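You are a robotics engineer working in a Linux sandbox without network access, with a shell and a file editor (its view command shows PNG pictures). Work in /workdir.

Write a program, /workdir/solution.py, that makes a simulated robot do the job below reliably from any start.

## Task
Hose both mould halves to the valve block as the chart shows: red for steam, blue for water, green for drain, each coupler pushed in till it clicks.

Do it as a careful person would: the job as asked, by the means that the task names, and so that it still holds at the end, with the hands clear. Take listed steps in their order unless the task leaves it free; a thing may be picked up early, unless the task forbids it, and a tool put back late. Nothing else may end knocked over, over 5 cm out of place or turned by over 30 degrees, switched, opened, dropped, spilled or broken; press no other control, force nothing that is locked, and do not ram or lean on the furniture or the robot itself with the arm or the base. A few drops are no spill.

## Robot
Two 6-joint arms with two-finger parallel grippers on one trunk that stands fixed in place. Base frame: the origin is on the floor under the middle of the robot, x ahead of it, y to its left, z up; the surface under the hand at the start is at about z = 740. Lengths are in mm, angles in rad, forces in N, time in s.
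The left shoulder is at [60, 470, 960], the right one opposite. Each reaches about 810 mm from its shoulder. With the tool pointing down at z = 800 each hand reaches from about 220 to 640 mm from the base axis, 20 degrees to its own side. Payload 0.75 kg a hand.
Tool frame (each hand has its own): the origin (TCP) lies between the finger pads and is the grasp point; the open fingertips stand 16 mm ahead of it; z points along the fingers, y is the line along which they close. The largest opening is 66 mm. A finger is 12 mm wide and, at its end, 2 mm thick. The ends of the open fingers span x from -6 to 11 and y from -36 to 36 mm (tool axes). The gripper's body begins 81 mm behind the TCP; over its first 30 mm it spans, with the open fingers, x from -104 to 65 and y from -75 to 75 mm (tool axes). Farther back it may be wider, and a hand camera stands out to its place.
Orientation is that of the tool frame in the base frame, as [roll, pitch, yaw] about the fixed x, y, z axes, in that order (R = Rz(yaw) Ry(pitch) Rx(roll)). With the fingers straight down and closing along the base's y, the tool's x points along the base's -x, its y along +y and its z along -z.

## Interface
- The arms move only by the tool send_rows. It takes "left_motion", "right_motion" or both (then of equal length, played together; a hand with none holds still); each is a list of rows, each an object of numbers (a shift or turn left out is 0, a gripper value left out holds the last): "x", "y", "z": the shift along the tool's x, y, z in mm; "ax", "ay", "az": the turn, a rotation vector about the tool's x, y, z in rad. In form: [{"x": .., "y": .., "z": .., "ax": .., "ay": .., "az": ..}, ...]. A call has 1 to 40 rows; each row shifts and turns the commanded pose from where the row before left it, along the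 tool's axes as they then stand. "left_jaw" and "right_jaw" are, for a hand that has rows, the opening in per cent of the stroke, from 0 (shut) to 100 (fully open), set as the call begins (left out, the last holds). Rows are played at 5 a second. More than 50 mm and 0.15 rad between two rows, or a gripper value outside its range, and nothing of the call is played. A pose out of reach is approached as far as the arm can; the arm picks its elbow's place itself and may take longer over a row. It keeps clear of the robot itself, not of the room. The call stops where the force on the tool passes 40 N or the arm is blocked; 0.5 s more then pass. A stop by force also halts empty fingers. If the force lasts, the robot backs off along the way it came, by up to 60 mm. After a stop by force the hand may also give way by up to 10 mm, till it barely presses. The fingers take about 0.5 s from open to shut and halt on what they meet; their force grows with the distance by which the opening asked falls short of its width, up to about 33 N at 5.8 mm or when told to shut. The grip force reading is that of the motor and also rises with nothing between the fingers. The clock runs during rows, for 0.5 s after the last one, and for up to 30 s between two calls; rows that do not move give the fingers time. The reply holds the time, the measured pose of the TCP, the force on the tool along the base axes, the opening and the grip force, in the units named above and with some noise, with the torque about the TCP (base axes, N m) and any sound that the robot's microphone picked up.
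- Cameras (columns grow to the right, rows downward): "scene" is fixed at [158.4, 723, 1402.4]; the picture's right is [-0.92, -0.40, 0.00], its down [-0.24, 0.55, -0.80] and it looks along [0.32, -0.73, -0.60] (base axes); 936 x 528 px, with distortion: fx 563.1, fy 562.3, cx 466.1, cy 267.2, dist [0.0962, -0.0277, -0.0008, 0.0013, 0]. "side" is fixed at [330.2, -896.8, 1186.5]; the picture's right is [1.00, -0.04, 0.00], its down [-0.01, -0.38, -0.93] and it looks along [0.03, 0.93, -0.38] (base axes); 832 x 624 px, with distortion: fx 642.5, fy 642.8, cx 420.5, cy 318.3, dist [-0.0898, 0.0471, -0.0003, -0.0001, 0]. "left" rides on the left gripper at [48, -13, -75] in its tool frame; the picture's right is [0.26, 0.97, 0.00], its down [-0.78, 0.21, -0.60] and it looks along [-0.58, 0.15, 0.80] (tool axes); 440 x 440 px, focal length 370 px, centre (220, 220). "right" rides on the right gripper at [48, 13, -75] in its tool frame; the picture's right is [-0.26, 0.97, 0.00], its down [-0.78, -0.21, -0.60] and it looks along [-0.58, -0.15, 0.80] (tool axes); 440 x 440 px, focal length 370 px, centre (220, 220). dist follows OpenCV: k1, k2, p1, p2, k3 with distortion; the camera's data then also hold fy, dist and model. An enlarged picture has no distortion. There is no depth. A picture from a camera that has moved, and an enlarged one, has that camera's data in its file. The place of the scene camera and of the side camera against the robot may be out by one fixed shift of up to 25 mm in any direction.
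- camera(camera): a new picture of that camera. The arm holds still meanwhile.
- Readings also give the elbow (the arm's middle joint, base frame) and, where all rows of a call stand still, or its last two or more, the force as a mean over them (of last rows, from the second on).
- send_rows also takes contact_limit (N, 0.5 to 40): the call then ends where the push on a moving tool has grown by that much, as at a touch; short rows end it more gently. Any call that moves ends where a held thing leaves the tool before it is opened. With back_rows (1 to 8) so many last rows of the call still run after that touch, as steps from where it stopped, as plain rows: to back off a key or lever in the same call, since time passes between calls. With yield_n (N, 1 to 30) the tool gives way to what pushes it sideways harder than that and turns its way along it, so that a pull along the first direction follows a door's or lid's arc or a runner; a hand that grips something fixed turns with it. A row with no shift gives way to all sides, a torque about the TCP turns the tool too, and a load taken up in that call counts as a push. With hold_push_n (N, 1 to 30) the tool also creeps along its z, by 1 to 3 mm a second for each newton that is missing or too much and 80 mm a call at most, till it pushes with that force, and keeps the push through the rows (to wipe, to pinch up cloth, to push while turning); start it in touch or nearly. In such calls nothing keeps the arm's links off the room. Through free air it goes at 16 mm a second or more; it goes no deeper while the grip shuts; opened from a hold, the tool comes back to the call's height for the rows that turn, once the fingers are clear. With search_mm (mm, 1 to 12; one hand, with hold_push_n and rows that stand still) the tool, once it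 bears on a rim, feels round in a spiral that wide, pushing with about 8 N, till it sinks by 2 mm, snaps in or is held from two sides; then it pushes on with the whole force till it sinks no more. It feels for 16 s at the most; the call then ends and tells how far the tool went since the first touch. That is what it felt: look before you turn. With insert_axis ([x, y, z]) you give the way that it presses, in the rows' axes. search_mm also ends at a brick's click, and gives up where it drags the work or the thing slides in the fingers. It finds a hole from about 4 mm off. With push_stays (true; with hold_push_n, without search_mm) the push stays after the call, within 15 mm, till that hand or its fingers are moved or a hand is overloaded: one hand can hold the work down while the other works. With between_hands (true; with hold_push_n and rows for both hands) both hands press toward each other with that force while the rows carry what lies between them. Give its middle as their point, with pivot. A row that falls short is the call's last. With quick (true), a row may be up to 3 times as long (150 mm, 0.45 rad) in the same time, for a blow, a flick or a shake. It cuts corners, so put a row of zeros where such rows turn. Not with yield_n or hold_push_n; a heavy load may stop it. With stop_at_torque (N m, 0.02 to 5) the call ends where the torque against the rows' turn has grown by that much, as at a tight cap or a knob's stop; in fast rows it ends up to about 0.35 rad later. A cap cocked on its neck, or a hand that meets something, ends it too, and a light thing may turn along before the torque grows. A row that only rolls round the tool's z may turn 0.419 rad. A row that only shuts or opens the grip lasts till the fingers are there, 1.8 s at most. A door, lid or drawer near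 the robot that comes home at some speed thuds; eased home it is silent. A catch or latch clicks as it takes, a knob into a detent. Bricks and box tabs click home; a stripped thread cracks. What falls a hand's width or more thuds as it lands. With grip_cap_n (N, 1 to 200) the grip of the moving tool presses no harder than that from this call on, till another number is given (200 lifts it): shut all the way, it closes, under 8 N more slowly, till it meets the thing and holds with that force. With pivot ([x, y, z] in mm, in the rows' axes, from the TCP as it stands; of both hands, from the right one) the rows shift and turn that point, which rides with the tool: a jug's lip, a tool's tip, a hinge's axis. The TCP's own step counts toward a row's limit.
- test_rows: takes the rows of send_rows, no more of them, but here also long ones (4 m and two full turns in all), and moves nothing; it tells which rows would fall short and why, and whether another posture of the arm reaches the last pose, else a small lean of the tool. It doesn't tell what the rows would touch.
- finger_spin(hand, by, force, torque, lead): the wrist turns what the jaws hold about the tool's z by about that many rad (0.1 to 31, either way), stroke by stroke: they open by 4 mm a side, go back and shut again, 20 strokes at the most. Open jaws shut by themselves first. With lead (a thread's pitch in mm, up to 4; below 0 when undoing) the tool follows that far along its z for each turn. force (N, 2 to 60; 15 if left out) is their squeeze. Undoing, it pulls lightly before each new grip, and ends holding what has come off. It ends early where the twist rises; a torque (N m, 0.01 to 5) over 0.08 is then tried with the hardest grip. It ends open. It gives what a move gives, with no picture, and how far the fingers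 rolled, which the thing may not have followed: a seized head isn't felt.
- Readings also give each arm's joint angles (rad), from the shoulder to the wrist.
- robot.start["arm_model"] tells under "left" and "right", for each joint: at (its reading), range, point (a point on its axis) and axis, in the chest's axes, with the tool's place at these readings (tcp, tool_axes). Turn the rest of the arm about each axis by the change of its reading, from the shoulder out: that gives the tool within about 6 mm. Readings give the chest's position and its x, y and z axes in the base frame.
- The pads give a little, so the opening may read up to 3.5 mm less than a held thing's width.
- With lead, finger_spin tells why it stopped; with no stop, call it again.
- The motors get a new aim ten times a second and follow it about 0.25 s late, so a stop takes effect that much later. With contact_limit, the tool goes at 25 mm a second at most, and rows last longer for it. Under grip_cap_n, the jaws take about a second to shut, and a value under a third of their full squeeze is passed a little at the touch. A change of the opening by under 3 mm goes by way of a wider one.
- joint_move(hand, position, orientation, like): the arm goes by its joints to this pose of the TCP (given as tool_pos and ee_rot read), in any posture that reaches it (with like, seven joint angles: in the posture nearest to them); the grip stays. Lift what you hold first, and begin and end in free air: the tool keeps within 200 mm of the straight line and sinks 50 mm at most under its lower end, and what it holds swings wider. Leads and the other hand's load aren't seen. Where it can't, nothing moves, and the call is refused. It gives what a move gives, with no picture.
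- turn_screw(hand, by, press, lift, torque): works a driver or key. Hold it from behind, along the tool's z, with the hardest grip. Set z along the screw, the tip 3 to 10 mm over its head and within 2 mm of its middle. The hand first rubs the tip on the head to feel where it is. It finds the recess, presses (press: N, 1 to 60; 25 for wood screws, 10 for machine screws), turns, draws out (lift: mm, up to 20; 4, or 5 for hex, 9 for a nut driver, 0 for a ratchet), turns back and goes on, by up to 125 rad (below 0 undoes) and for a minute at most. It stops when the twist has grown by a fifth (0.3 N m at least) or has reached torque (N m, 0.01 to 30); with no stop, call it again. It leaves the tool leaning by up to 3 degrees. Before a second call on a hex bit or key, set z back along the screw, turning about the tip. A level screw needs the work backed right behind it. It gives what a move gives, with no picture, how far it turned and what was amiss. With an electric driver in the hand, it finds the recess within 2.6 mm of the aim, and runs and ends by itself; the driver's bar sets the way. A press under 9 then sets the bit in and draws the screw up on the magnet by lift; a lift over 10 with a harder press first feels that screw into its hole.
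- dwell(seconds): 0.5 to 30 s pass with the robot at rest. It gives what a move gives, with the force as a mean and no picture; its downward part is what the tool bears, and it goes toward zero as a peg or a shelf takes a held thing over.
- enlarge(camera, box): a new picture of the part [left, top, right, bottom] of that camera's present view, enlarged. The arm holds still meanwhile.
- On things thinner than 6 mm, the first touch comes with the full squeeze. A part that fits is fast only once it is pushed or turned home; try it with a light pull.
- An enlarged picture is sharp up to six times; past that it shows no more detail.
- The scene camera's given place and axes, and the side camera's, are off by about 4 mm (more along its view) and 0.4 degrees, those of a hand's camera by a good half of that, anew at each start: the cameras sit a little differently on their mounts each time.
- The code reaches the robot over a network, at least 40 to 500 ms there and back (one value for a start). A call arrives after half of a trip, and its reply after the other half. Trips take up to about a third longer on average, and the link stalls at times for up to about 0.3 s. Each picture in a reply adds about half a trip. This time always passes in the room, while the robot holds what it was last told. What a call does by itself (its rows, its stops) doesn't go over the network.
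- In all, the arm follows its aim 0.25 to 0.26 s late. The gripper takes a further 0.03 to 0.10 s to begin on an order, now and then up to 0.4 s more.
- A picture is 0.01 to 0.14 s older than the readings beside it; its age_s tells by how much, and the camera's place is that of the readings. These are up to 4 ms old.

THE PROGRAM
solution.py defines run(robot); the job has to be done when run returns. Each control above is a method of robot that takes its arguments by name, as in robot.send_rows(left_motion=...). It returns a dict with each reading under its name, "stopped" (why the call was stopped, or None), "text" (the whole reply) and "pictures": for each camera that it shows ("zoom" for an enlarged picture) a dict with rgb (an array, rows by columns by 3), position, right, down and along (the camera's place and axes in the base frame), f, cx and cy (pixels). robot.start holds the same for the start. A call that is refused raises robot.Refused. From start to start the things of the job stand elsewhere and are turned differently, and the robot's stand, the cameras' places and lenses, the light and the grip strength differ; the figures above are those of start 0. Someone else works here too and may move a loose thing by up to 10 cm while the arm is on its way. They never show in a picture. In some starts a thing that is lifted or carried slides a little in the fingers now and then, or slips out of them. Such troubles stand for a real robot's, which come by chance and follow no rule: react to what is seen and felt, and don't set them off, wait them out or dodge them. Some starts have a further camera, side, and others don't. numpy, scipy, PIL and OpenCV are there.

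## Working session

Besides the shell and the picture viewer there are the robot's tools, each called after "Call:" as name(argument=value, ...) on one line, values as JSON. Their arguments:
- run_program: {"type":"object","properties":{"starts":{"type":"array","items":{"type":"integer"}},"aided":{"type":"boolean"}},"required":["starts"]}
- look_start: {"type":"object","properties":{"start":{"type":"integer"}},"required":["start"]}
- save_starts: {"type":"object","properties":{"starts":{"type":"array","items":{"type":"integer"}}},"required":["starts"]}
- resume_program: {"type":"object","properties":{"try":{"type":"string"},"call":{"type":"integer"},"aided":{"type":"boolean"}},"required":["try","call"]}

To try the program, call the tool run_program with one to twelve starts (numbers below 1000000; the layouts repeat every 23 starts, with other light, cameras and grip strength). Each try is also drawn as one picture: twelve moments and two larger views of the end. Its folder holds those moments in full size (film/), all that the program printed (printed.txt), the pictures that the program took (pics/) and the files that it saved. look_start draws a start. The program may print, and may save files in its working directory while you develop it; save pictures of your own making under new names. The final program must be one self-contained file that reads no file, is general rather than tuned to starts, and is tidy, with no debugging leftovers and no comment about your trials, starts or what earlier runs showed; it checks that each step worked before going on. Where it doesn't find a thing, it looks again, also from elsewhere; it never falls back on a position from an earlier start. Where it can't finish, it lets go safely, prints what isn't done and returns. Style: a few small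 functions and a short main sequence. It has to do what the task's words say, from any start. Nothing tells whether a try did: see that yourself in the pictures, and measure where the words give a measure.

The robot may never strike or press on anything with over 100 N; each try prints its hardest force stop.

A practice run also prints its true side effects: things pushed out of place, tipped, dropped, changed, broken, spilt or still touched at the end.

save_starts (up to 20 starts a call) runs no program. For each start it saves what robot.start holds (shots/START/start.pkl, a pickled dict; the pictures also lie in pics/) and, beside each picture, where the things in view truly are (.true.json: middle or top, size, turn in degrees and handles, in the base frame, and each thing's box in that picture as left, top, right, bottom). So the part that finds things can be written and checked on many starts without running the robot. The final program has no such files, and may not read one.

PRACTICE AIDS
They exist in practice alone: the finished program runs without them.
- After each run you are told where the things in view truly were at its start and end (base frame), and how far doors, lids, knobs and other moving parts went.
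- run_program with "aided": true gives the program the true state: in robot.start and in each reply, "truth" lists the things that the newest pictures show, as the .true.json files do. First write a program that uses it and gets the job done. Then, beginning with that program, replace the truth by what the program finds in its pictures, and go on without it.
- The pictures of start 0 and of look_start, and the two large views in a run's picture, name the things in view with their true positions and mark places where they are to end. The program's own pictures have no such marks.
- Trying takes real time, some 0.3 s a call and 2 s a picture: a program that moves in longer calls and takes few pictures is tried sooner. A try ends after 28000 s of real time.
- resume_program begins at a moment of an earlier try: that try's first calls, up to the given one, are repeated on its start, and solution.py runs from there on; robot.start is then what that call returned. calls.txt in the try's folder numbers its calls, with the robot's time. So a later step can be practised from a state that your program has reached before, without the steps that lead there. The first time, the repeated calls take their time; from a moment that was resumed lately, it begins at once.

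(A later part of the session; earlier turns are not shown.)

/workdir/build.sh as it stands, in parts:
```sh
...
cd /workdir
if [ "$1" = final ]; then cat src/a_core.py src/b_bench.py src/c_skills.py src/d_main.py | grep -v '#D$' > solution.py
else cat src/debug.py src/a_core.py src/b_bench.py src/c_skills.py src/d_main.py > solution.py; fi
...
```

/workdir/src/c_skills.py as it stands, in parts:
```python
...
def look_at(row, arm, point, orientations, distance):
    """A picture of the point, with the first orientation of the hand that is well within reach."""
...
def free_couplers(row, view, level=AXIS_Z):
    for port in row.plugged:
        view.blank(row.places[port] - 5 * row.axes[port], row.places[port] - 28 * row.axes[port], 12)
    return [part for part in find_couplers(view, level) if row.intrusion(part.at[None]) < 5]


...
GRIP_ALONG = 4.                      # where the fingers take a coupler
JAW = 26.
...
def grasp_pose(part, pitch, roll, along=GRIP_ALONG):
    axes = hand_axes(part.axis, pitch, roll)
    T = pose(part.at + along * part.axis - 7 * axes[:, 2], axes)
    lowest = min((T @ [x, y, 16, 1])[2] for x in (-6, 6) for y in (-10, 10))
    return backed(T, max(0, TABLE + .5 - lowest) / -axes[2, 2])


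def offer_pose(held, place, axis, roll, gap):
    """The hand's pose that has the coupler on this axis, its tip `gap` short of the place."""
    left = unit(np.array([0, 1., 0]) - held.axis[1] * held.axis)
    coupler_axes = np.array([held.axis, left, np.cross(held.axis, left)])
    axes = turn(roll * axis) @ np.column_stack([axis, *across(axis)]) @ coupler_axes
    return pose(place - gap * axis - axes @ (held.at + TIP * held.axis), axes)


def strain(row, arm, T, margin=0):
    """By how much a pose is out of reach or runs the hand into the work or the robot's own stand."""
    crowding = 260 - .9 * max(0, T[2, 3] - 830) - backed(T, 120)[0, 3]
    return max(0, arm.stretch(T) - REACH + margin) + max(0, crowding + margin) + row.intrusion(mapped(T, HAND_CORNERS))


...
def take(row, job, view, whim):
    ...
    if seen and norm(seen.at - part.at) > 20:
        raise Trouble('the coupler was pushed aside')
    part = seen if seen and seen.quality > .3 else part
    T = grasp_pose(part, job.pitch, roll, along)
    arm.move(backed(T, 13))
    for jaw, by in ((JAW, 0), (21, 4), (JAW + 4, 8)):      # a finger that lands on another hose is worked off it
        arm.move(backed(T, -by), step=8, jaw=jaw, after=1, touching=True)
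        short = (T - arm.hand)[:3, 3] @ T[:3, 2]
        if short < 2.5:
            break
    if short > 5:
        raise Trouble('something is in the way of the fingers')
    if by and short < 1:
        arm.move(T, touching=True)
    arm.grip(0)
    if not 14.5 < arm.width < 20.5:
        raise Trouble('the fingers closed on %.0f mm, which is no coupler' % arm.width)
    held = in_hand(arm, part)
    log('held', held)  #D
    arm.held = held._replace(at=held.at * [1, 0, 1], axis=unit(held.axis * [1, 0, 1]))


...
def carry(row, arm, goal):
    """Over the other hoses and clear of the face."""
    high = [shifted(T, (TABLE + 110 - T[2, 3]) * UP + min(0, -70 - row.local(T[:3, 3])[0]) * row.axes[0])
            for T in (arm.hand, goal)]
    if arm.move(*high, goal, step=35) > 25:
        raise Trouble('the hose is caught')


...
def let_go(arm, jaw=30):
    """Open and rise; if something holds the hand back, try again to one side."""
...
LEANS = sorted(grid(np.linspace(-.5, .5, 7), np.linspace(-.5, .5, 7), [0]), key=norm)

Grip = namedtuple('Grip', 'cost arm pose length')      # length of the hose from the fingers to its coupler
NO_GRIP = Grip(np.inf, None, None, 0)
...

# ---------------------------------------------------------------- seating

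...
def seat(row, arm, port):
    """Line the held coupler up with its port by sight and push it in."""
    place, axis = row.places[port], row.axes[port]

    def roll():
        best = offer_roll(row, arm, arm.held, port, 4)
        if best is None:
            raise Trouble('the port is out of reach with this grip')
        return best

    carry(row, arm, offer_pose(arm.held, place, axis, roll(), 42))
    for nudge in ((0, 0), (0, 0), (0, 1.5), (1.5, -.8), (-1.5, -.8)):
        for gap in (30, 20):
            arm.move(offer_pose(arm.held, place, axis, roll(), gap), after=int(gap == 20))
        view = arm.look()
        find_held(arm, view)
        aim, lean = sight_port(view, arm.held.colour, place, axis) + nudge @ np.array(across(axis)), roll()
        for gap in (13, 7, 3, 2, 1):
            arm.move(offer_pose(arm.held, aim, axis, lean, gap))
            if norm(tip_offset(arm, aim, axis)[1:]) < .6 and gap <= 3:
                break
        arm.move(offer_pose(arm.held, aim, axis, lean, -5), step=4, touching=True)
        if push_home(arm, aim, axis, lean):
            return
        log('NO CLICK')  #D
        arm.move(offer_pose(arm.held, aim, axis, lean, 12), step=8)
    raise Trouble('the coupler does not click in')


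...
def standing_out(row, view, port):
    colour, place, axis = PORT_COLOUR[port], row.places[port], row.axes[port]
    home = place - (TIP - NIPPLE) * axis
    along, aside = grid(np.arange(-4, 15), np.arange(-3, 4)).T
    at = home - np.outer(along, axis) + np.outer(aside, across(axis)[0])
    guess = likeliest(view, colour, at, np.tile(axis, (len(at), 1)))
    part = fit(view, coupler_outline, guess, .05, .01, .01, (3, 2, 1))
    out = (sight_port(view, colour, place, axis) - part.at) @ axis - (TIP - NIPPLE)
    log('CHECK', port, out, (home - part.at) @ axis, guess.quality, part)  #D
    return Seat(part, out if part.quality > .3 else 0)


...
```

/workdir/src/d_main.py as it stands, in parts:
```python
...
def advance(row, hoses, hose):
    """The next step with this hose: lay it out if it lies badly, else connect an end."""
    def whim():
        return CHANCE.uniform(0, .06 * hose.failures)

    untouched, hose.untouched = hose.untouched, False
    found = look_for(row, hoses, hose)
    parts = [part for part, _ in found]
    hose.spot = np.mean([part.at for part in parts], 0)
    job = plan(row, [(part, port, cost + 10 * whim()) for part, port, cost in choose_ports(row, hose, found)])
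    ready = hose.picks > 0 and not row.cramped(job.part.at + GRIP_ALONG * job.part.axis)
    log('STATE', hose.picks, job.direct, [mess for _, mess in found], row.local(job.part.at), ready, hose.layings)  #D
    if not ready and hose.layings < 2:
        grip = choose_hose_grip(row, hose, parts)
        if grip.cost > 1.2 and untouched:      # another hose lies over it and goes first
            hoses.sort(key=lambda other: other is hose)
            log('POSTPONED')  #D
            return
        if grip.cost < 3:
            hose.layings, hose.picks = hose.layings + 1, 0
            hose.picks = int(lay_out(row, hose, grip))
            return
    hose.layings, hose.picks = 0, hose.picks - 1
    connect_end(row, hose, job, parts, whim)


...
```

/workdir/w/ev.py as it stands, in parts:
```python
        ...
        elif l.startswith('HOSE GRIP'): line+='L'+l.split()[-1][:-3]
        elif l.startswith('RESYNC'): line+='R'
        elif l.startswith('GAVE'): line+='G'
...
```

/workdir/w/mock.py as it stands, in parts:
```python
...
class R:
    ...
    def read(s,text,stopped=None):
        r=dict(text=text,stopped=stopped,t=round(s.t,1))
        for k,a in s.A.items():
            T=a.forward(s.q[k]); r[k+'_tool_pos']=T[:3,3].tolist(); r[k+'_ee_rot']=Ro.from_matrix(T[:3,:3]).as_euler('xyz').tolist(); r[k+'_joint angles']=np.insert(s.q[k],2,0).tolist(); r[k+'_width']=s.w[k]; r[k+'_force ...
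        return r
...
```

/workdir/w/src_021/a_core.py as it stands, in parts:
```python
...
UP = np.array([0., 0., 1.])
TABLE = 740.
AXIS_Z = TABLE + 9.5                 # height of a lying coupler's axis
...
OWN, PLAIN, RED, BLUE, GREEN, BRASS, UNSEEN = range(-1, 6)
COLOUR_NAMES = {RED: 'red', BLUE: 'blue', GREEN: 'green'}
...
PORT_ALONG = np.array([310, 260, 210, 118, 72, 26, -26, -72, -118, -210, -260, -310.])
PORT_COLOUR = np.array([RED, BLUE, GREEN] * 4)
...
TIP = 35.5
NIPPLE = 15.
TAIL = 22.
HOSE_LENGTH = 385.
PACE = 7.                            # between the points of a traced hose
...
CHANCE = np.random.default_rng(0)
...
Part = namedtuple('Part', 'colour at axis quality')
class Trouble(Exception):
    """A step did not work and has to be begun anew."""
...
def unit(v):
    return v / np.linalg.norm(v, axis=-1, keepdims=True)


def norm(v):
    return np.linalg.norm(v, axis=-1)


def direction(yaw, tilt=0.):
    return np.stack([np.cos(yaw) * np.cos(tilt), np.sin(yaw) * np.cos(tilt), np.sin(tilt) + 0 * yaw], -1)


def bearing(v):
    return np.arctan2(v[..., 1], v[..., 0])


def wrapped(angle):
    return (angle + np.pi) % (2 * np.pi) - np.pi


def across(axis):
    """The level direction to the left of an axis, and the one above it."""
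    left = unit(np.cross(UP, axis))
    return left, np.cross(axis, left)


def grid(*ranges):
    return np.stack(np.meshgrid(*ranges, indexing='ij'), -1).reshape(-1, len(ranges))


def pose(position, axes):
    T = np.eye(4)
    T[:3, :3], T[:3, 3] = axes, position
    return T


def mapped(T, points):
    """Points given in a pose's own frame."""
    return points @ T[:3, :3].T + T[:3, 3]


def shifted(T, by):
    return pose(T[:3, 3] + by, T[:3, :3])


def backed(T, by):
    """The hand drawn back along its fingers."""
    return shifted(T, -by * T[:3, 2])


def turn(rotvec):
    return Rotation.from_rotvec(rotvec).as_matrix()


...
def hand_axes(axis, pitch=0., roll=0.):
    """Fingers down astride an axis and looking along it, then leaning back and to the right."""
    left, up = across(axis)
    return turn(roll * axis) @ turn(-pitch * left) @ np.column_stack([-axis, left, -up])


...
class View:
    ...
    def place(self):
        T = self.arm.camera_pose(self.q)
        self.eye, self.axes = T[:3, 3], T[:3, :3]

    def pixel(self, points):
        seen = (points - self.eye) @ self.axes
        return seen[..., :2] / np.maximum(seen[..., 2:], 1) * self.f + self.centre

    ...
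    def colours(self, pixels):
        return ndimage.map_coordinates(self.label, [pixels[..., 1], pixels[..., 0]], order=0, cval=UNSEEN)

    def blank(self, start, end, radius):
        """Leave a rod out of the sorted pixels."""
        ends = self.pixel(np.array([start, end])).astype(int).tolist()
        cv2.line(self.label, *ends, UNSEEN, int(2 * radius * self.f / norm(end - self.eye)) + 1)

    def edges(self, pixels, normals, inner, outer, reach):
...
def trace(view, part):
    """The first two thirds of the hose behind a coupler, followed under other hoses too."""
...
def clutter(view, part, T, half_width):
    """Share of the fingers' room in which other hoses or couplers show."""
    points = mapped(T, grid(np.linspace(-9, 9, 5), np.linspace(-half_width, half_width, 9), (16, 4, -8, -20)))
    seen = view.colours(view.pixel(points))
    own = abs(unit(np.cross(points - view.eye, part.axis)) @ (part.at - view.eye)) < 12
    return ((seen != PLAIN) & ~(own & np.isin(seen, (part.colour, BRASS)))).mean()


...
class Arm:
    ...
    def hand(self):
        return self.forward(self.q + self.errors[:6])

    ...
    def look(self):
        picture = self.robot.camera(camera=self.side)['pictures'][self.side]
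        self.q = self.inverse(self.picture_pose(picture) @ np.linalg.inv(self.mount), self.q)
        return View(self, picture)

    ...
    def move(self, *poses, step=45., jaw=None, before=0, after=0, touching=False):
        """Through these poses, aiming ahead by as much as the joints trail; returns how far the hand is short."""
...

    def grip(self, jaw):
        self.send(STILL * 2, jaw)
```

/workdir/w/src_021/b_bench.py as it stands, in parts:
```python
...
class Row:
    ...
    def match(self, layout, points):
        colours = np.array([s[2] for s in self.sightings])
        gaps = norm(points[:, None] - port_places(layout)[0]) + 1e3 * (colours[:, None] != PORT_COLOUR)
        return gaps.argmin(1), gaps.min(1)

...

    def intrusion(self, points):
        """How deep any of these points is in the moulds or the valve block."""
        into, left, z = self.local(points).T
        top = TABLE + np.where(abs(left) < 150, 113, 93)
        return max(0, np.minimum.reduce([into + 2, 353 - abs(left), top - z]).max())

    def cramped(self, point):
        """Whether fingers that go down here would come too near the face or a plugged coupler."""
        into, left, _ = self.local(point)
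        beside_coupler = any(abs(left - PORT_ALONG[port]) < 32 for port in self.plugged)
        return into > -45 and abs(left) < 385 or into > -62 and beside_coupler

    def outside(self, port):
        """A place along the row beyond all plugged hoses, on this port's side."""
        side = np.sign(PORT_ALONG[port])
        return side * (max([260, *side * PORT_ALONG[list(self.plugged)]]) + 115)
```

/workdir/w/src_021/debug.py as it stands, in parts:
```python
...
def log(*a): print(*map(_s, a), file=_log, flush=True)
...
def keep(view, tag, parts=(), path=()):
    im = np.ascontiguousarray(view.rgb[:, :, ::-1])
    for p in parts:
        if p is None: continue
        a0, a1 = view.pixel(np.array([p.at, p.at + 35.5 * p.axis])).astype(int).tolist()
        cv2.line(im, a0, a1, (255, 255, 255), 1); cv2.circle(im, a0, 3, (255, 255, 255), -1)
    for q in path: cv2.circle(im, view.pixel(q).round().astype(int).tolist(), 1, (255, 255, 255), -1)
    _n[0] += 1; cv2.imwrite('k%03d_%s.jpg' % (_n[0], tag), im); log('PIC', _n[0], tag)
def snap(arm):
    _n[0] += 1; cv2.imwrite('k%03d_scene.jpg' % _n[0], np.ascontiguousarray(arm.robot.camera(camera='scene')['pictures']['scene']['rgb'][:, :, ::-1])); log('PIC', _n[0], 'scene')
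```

View /workdir/w/s1.jpg

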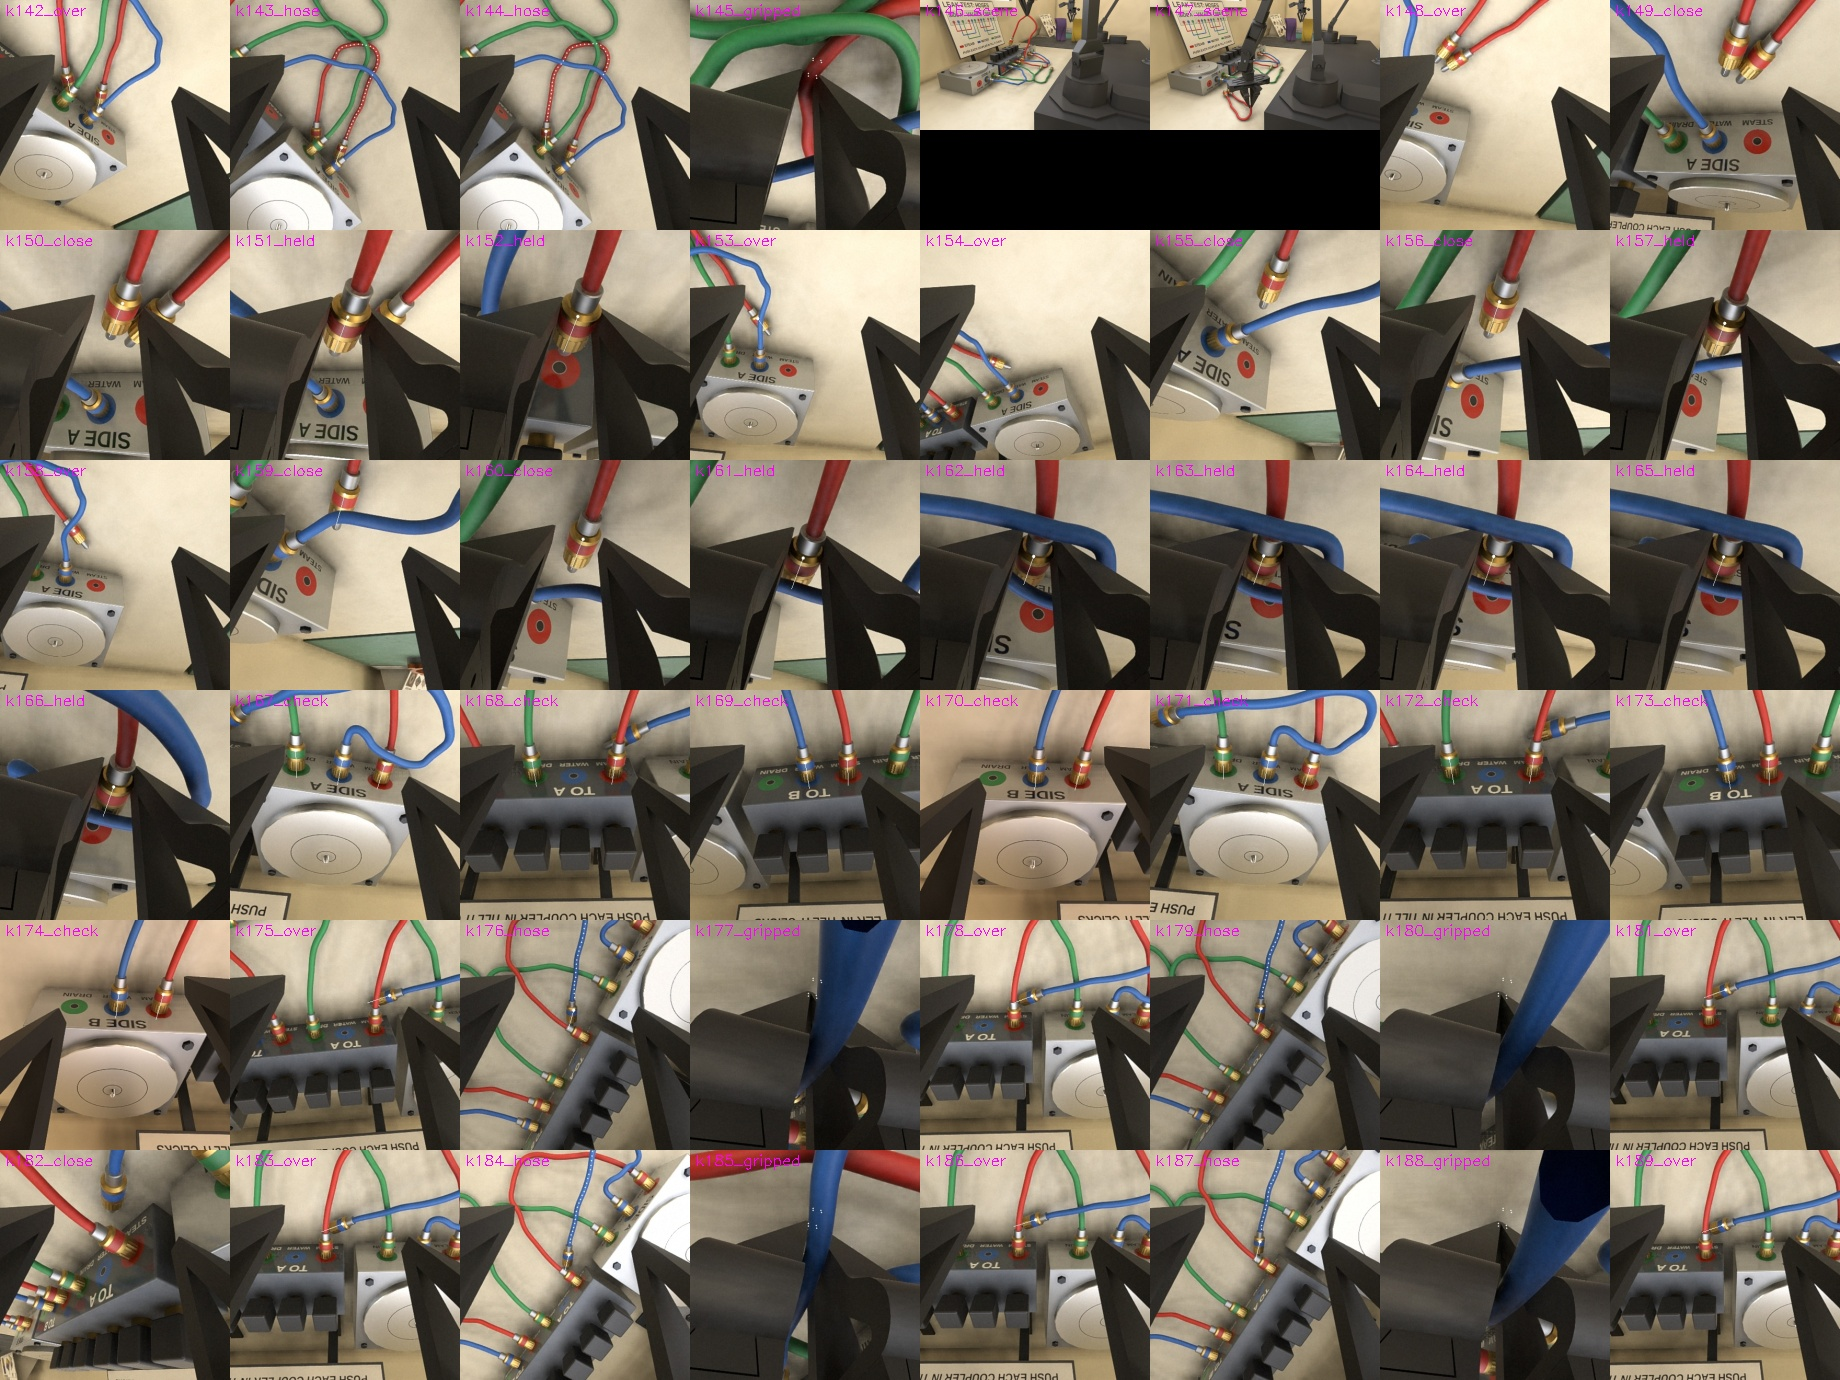

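```bash
cd /workdir; cat > w/st2.py <<'EOF'
import sys,re,glob,json,numpy as np
R=[]
for d in sorted(glob.glob('runs/019_*')+glob.glob('runs/02*')):
    L=open(d+'/log.txt').read().split('\n')
    for i,l in enumerate(L):
        if l.startswith('port ['):
            j=i; F=[]; 
            while len(F)<2:
                j-=1; m=re.match(r'[lr] t \S+ at \[(.*?)\] lag \[(.*?)\] F \[(.*?)\]',L[j])
                if m: F.append((np.array(m[3].split(),float),np.array(re.match(r'   off \[(.*?)\]',L[j+1])[1].split(),float),np.array(m[2].split(),float))) if L[j+1].startswith('   off') else F.append(None)
            if not L[i-1].startswith('   grip') or None in F: continue
            k=i; ev=''
            while not re.match('DONE|TROUBLE|port \[',L[k]) or k==i:
                if L[k].startswith('PUSH'): ev+='p'
                if 'pop' in L[k]: ev+='POP'
                if 'RESYNC' in L[k]: ev+='R'
                k+=1
            f=F[0][0]
            R.append((np.linalg.norm(f),np.hypot(f[1],f[2]),np.linalg.norm(F[1][1]),d[5:],L[i-2],f,ev,L[k][:12]))
print(len(R),np.percentile([r[0] for r in R],[50,90,97,99]))
for r in sorted(R,key=lambda r:-r[0])[:32]: print('%.0f %.0f off %.0f'%r[:3],*r[3:])
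EOF
python3 w/st2.py
```

```text
451 [ 9.58957768 14.55815922 15.83966121 16.69692251]
27 20 off 18 021_start145 PIC 162 held [-18.9 -19.1   4.6] pR port [-0.34 
18 14 off 9 019_start6 PIC 245 port [-10.9 -13.7   1.4] pp DONE 7
17 14 off 3 020_start133 PIC 44 port [ -9.6 -13.8   3.6] ppp DONE 7
17 13 off 7 019_start1 PIC 101 port [-11.3  12.5   1.2] pp DONE 5
17 12 off 2 021_start151 PIC 5 held [-12.  -11.6   2.3] ppp DONE 6
17 16 off 16 021_start145 PIC 163 held [ -3.9 -16.    1.6] p port [-0.3  
16 14 off 5 020_start127 PIC 33 port [ -8.2 -13.9   2.7] p port [0.03 0
16 13 off 4 021_start159 PIC 44 held [-10.5 -12.4   1.7] ppp DONE 8
16 13 off 3 019_start4 PIC 43 port [ -9.9 -12.6   2.9] pp DONE 7
16 13 off 5 019_start2 PIC 121 port [-10.   12.8   1.1] pp DONE 5
16 11 off 8 020_start130 PIC 5 port [-11.7 -11.    2.1] ppp DONE 6
16 11 off 6 021_start155 PIC 50 held [-11.9  10.5   2.5] ppp DONE 5
16 13 off 2 021_start149 PIC 27 held [ -9.3 -12.6   3.4] pppp DONE 7
16 11 off 2 019_start1 PIC 120 port [-11.1 -11.1   2.2] pRpR DONE 6
16 12 off 9 019_start0 PIC 112 port [-10.   12.2   1.3] pp DONE 5
16 11 off 3 019_start20 PIC 127 port [-11.2 -11.1   1.3] pp DONE 6
16 13 off 2 021_start145 PIC 38 held [ -9.5 -12.4   1.8] ppp DONE 7
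16 11 off 4 020_start123 PIC 46 port [-11.2 -10.9   0.7] ppp DONE 8
16 12 off 10 021_start158 PIC 5 held [-10.5 -11.2   2.9] ppp DONE 6
16 12 off 2 021_start157 PIC 26 held [ -9.9 -11.9   2.1] ppp DONE 7
16 11 off 3 021_start149 PIC 44 held [-11.5 -10.3   2.3] ppp DONE 8
16 12 off 2 021_start142 PIC 29 held [ -9.6 -11.9   3. ] ppp DONE 7
16 11 off 4 021_start139 PIC 23 held [-10.9 -10.9   2.2] ppp DONE 7
16 10 off 5 020_start130 PIC 52 port [-11.6  10.2   1.9] ppp DONE 5
16 11 off 2 021_start151 PIC 40 held [-10.7 -11.2   1.3] ppp DONE 8
15 11 off 3 021_start139 PIC 52 held [-10.2  11.4   1.4] ppp DONE 5
15 11 off 2 019_start4 PIC 65 port [-10.2 -10.9   2.9] pRpR DONE 8
15 10 off 0 020_start133 PIC 57 port [-11.2 -10.    2.4] ppp DONE 8
15 11 off 2 021_start154 PIC 43 held [-10.7 -10.7   1.2] p port [ 0.09 
15 13 off 3 019_start6 PIC 55 port [ -8.6 -12.5   0.4] pp DONE 7
15 12 off 6 020_start118 PIC 53 port [-9.7 11.6  1.1] ppp DONE 5
15 10 off 2 020_start129 PIC 44 port [-11.6  -9.4   2.5] ppp DONE 7/workdir/w/st2.py:13: SyntaxWarning: invalid escape sequence '\['
  while not re.match('DONE|TROUBLE|port \[',L[k]) or k==i:
```

```bash
cd /workdir; cat > w/st3.py <<'EOF'
import sys,re,glob,json,numpy as np
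R=[]
for d in sorted(glob.glob('runs/019_*')+glob.glob('runs/02*')):
    L=open(d+'/log.txt').read().split('\n')
    for i,l in enumerate(L):
        if l.startswith('held '):
            k=i
            while not re.match('   grip|TROUBLE',L[k]): k+=1
            if L[k].startswith('TROU'): continue
            pic=L[k-1]; k+=1; S=[]
            while not re.match('find held|TROUBLE|PUT DOWN',L[k]):
                m=re.match(r'[lr] t \S+ at \[(.*?)\] lag \[(.*?)\] F \[(.*?)\]',L[k])
                if m and L[k+1].startswith('   off'): S.append((np.array(m[3].split(),float),np.linalg.norm(np.array(re.match(r'   off \[(.*?)\]',L[k+1])[1].split(),float))))
                k+=1
            while not re.match('DONE|TROUBLE|PUT DOWN',L[k]): k+=1
            if S: R.append((max(np.linalg.norm(s[0]) for s in S),min(s[0][2] for s in S),max(s[1] for s in S),d[5:],pic,L[k][:30]))
for j,sg in ((0,-1),(1,1),(2,-1)):
    for r in sorted(R,key=lambda r:sg*r[j])[:9]: print('F %.0f Fz %.0f off %.0f'%r[:3],*r[3:])
    print()
EOF
python3 w/st3.py
```

```text
F 27 Fz 1 off 25 021_start145 PIC 161 held DONE 0
F 18 Fz 1 off 9 019_start6 PIC 244 lifted DONE 7
F 17 Fz 3 off 9 020_start133 PIC 43 lifted DONE 7
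F 17 Fz 1 off 7 019_start1 PIC 100 lifted DONE 5
F 17 Fz 2 off 7 021_start151 PIC 4 held DONE 6
F 16 Fz 3 off 12 020_start127 PIC 32 lifted DONE 7
F 16 Fz 2 off 4 021_start159 PIC 43 held DONE 8
F 16 Fz 2 off 6 019_start4 PIC 42 lifted DONE 7
F 16 Fz 2 off 2 021_start142 PIC 28 held DONE 7

F 7 Fz 0 off 4 021_start160 PIC 162 held DONE 9
F 9 Fz 0 off 7 021_start160 PIC 170 held DONE 11
F 9 Fz 0 off 4 020_start115 PIC 57 lifted DONE 2
F 7 Fz 0 off 4 020_start118 PIC 91 lifted DONE 0
F 15 Fz 0 off 4 019_start8 PIC 48 lifted DONE 7
F 11 Fz 0 off 6 020_start129 PIC 108 lifted DONE 4
F 10 Fz 0 off 4 021_start142 PIC 73 held DONE 4
F 13 Fz 0 off 6 021_start155 PIC 65 held DONE 4
F 15 Fz 0 off 5 019_start6 PIC 54 lifted DONE 7

F 13 Fz 3 off 28 021_start145 PIC 157 held TROUBLE the hose is caught
F 27 Fz 1 off 25 021_start145 PIC 161 held DONE 0
F 12 Fz 3 off 23 020_start122 PIC 57 lifted DONE 7
F 14 Fz 2 off 16 019_start10 PIC 111 lifted DONE 5
F 11 Fz 1 off 15 021_start158 PIC 125 held DONE 11
F 12 Fz 2 off 15 020_start127 PIC 9 lifted DONE 6
F 12 Fz 1 off 14 020_start123 PIC 9 lifted DONE 6
F 11 Fz 2 off 14 019_start8 PIC 125 lifted DONE 6
F 15 Fz 1 off 12 020_start125 PIC 65 lifted DONE 5
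```

```bash
cd /workdir; python3 - <<'EOF'
import re
def sub(f,a,b):
    s=open(f).read(); assert s.count(a)==1,(f,a,s.count(a)); open(f,'w').write(s.replace(a,b))
A,C,D='src/a_core.py','src/c_skills.py','src/d_main.py'
sub(A,'''    def blank(self, start, end, radius):
        """Leave a rod out of the sorted pixels."""
        ends = self.pixel(np.array([start, end])).astype(int).tolist()
        cv2.line(self.label, *ends, UNSEEN, int(2 * radius * self.f / norm(end - self.eye)) + 1)
''','''    def paint(self, path, radius, label):
        """Sort the pixels of a rod anew."""
        for start, end in zip(path, path[1:]):
            ends = self.pixel(np.array([start, end])).astype(int).tolist()
            cv2.line(self.label, *ends, label, int(2 * radius * self.f / norm(end - self.eye)) + 1)
''')
sub(A,"grid(np.linspace(-9, 9, 5), np.linspace(-half_width","grid(np.linspace(-9, 13, 5), np.linspace(-half_width")
sub(A,'''    def grip(self, jaw):''','''    def pull(self, *poses, **options):
        """Move what is held, but do not force a hose that holds the hand back."""
        if self.move(*poses, **options) > 20 or norm(self.force) > 22.5 or self.force[2] < -16:
            raise Trouble('the hose is caught')

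    def grip(self, jaw):''')
sub('src/b_bench.py','''    def intrusion(self, points):''','''    def coupler(self, port):
        """The coupler that is home in this port."""
        return Part(PORT_COLOUR[port], self.places[port] - (TIP - NIPPLE) * self.axes[port], self.axes[port], 1)

    def intrusion(self, points):''')
sub(C,"        view.blank(row.places[port] - 5 * row.axes[port], row.places[port] - 28 * row.axes[port], 12)\n",
      "        view.paint(row.places[port] - np.outer((5, 28), row.axes[port]), 12, UNSEEN)\n")
sub(C,'''        if short < 2.5:
            break
    if short > 5:
        raise Trouble('something is in the way of the fingers')
    if by and short < 1:
        arm.move(T, touching=True)
''','''        if short < 2.5 or arm.force[2] > 18:
            break
    if short > 6:
        raise Trouble('something is in the way of the fingers')
    if by and short < 1 or arm.force[2] > 18:
        arm.move(backed(T, max(0, short - 1)), touching=True)
''')
sub(C,'''    if arm.move(*high, goal, step=35) > 25:
        raise Trouble('the hose is caught')
''','''    arm.pull(*high, goal, step=35)
''')
s=open(C).read()
a,b=s.index("Grip = namedtuple"),s.index("# ---------------------------------------------------------------- seating")
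s=s[:a]+'''# A place to take a hose: the hand's pose, the traced hose round it and the length from there to the coupler.
Grip = namedtuple('Grip', 'cost view pose path length')
NO_GRIP = Grip(np.inf, None, None, None, 0)


def crossed(parts):
    """Whether the legs of a hose cross just behind its couplers."""
    gap = parts[-1].at - parts[0].at
    return norm(gap) < 70 and gap @ (parts[-1].axis - parts[0].axis) > .4 * norm(gap)


def hose_grips(row, view, hose, part, wanted):
    """The places where the hose behind this coupler might be taken."""
    path = trace(view, part)
    keep(view, 'hose', [part], path)  #D
    covered = ~np.isin(view.colours(view.pixel(path)), (part.colour, PLAIN, UNSEEN))
    along, aside = grid(np.arange(-8, 9, 2), np.arange(-18, 19, 2)).T
    for k in range(3, len(path) - 2):
        axis = unit(path[k - 2] - path[k + 2])
        seen = view.colours(view.pixel(path[k] + np.outer(along, axis) + np.outer(aside, across(axis)[0])))
        mess = (seen != part.colour)[abs(aside) < 3].mean() + (seen != PLAIN)[abs(aside) > 7].mean()
        cost = (abs(k * PACE - wanted) / 100 + .4 * hose.loose * abs(axis @ unit(hose.spot - path[k]))
                + 5 * mess + 1.5 * covered[max(0, k - 6):k + 7].any() + 3 * row.cramped(path[k]))
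        for way, pitch, roll in grid((1, -1)[:1 + hose.loose], (0, .25, -.25, .5, -.5), (0, .25, -.25)):
            T = backed(grasp_pose(Part(part.colour, path[k], way * axis, 0), pitch, roll, 0), 1)
            twist = abs(view.arm.twist(T))
            effort = .5 * abs(pitch) + 1.5 * abs(roll) + .05 * twist + 3 * max(0, twist - 2.8)
            yield Grip(cost + effort + strain(row, view.arm, T, 3) / 5, view, T, path[k - 2:k + 3], k * PACE)


def choose_hose_grip(row, hose, parts):
    """A loose hose is taken in the middle of its bend, a half plugged one behind its free coupler."""
    wanted = HOSE_LENGTH / 2 if hose.loose else 50 + CHANCE.uniform(0, min(100, 20 * hose.failures))
    axis = unit(sum(part.axis for part in parts) + .01 * row.axes[0])
    point, goal = hose.spot - .65 * wanted * axis, row.place(-120, laying_place(row, hose))
    arm = min(row.arms, key=lambda arm: max(norm(point - arm.shoulder), norm(goal - arm.shoulder)))
    forward = axis * np.sign(axis @ (point - arm.shoulder))
    view = look_at(row, arm, point, (hand_axes(forward, pitch) for pitch in np.arange(-.4, .6, .1)), 340)
    for port in row.plugged:           # no trace is to stray onto a plugged hose of the same colour
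        if PORT_COLOUR[port] == hose.colour:
            view.paint(trace(view, row.coupler(port))[:14 if port in hose.ports else 24], 7, BRASS)
    grips = [grip for part in parts for grip in hose_grips(row, view, hose, part, wanted)]
    _g = min(grips, key=lambda grip: grip.cost, default=Grip(np.inf, arm, np.eye(4), 0, 0)); log('HOSE GRIP', arm.side, _g.cost, _g.pose[:3, 3], _g.pose[:3, 2], float(_g.length))  #D
    return min(grips, key=lambda grip: grip.cost + CHANCE.uniform(0, .05 * hose.failures), default=NO_GRIP)


def laying_place(row, hose):
    """Where along the row to lay a hose: beyond the plugged ones, as far as its own plugged end allows."""
    left = row.outside(hose.ports[0])
    return left if hose.loose else np.clip(left, PORT_ALONG[hose.anchor] - 215, PORT_ALONG[hose.anchor] + 215)


def sight_hose(hose, grip):
    """The grip's pose set right by two near pictures, as the hose may hang in the air over others."""
    arm, T, path = grip.view.arm, grip.pose, grip.path
    sight, lefts = grip.view.eye - path[2], across(unit(path[2:] - path[:-2]))[0]
    height, error = grid(np.arange(0, 65, 2), np.arange(-8, 9)).T
    shifts = np.outer(height, sight / sight[2]) + np.outer(error, lefts[1])
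    aside = np.arange(-8.75, 9, .5)
    bands = shifts[:, None, None] + path[1:-1, None] + aside[:, None] * lefts[:, None]
    match = -(height + 3 * abs(error)) / 2000
    for side in (22, -22):
        arm.move(shifted(backed(T, 85), side * T[:3, 1]), jaw=JAW, after=1)
        view = arm.look()
        match += ((view.colours(view.pixel(bands)) == hose.colour) == (abs(aside) < 5)).mean((1, 2)) / 2
        _views = locals().get('_views', []) + [view]  #D
    best = match.argmax()
    log('sight hose', height[best], error[best], match[best])  #D
    for view in _views: keep(view, 'sight', [], bands[best][:, [8, 27]].reshape(-1, 3))  #D
    if match[best] < .7:
        raise Trouble('the hose is not where it was')
    return shifted(T, shifts[best] - min(height[best], 6) * UP)


def take_hose(arm, hose, T):
    arm.move(backed(T, 60), backed(T, 42))
    arm.move(backed(T, 25))
    arm.move(T, step=10, touching=True)
    arm.grip(0)
    view = arm.look()
    seen = view.colours(view.pixel(mapped(arm.hand, grid((10, 14, 18), (-2, 0, 2), (8, 11)))))
    log('hose colour', (seen == hose.colour).mean(), np.isin(seen, list(COLOUR_NAMES)).mean())  #D
    keep(view, 'gripped', [], mapped(arm.hand, grid((10, 18), (-2, 2), (8, 11))))  #D
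    if not 2.5 < arm.width < 12 or (seen == hose.colour).sum() < np.isin(seen, list(COLOUR_NAMES)).sum() / 2:
        raise Trouble('the fingers did not close on the hose')


def swing(row, hose, grip, point, yaw):
    """Take the held hose to a point, as far as a plugged end allows and leaning as the reach asks."""
    if not hose.loose:
        anchor = row.coupler(hose.anchor).at - TAIL * row.axes[hose.anchor]
        point = anchor + unit(point - anchor) * min(norm(point - anchor), .85 * (HOSE_LENGTH - grip.length))
    point, arm = np.maximum(point, [215, -np.inf, 0]), grip.view.arm
    poses = (pose(point, turn(lean) @ hand_axes(direction(yaw))) for lean in LEANS)
    arm.pull(min(poses, key=lambda T: strain(row, arm, T, 8)), step=25)
    if arm.width < 2:
        raise Trouble('the hose slipped out of the fingers')


def lay_out(row, hose, grip):
    """Lift the hose clear of the others and lay it down where it is free; returns whether it then lies ready.

    The legs of a loose hose are set down side by side, and only then does the hand turn as it first was to them.
    """
    arm, start, left = grip.view.arm, sight_hose(hose, grip), laying_place(row, hose)
    near = min(grip.length, HOSE_LENGTH - grip.length)
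    hang = HOSE_LENGTH - near if hose.loose else near
    yaw = bearing(-start[:3, 0])
    askew = np.clip(wrapped(yaw - bearing(hose.spot - start[:3, 3])), -2.2, 2.2) * hose.loose
    square = np.sign(askew) * np.pi / 2
    foot, top, reach = start[:3, 3] - (0 if hose.loose else 25) * row.axes[0], hang + 90, TAIL + .9 * near
    log('askew', askew)  #D
    try:
        take_hose(arm, hose, start)
        hose.spot = (hose.spot + foot) / 2 * [1, 1, 0] + AXIS_Z * UP
        for height in np.linspace(20, top + TABLE + 18 - foot[2], 4):
            swing(row, hose, grip, foot + height * UP, yaw)
        snap(arm)  #D
        hose.spot = row.place(-85, left)
        swing(row, hose, grip, row.place(-120, left) + top * UP, row.layout[2] + square)
        for angle, heading in ((1.2, square), (.8, square), (.4, (square + askew) / 2), (0, askew)):
            below = row.place(-85 - reach * np.cos(angle), left)
            swing(row, hose, grip, below + (22 + reach * np.sin(angle)) * UP, row.layout[2] + heading)
        snap(arm)  #D
    except Trouble:
        if arm.width > 2 and arm.hand[2, 3] > TABLE + 80:
            arm.move(shifted(arm.hand, (TABLE + 80 - arm.hand[2, 3]) * UP), step=25, touching=True)
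        raise
    finally:
        let_go(arm)
    return hang < HOSE_LENGTH / 2 + 50


'''+s[b:]
open(C,'w').write(s)
sub(C,"            arm.move(offer_pose(arm.held, place, axis, roll(), gap), after=int(gap == 20))","            arm.pull(offer_pose(arm.held, place, axis, roll(), gap), after=int(gap == 20))")
sub(C,'''    colour, place, axis = PORT_COLOUR[port], row.places[port], row.axes[port]
    home = place - (TIP - NIPPLE) * axis
''','''    (colour, home, axis, _), place = row.coupler(port), row.places[port]
''')
sub(D,"    ready = hose.picks > 0 and not row.cramped(job.part.at + GRIP_ALONG * job.part.axis)\n","    ready = hose.picks > 0 and not crossed(parts) and not row.cramped(job.part.at + GRIP_ALONG * job.part.axis)\n")
EOF
./build.sh; cat > w/cmp.py <<'EOF'
EOF
sed -i "s/elif l.startswith('RESYNC')/elif l.startswith('sight hose') and int(l.split()[2])>6: line+='^'+l.split()[2]\n        elif l.startswith('RESYNC')/" w/ev.py
(timeout 550 python3 w/mock.py 1 2>&1 | tail -8; grep -E 'sight hose|askew' w/mock/log.txt) 
```

```text
1411 solution.py

ports [0, 1, 2, 3, 4, 5, 6, 7, 8, 9, 10, 11] colours ok True robot t 529 real 19
sight hose 0 0 0.88
askew 0.79
sight hose 4 -1 0.90
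askew 2.18
sight hose 0 0 0.91
askew -1.50
sight hose 0 1 0.96
askew -0.59
```

```bash
cd /workdir; rm -rf w/src_022; cp -r src w/src_022; for s in 2 3; do timeout 250 python3 w/mock.py $s .3 2>&1 | tail -3; done
```

```text
green hose B: the coupler slipped out of the fingers.

ports [0, 1, 2, 3, 4, 5, 6, 7, 8, 9, 10, 11] colours ok True robot t 838 real 31
red hose A: a move was stopped.

ports [0, 1, 2, 3, 4, 5, 6, 7, 8, 9, 10, 11] colours ok True robot t 966 real 37
```

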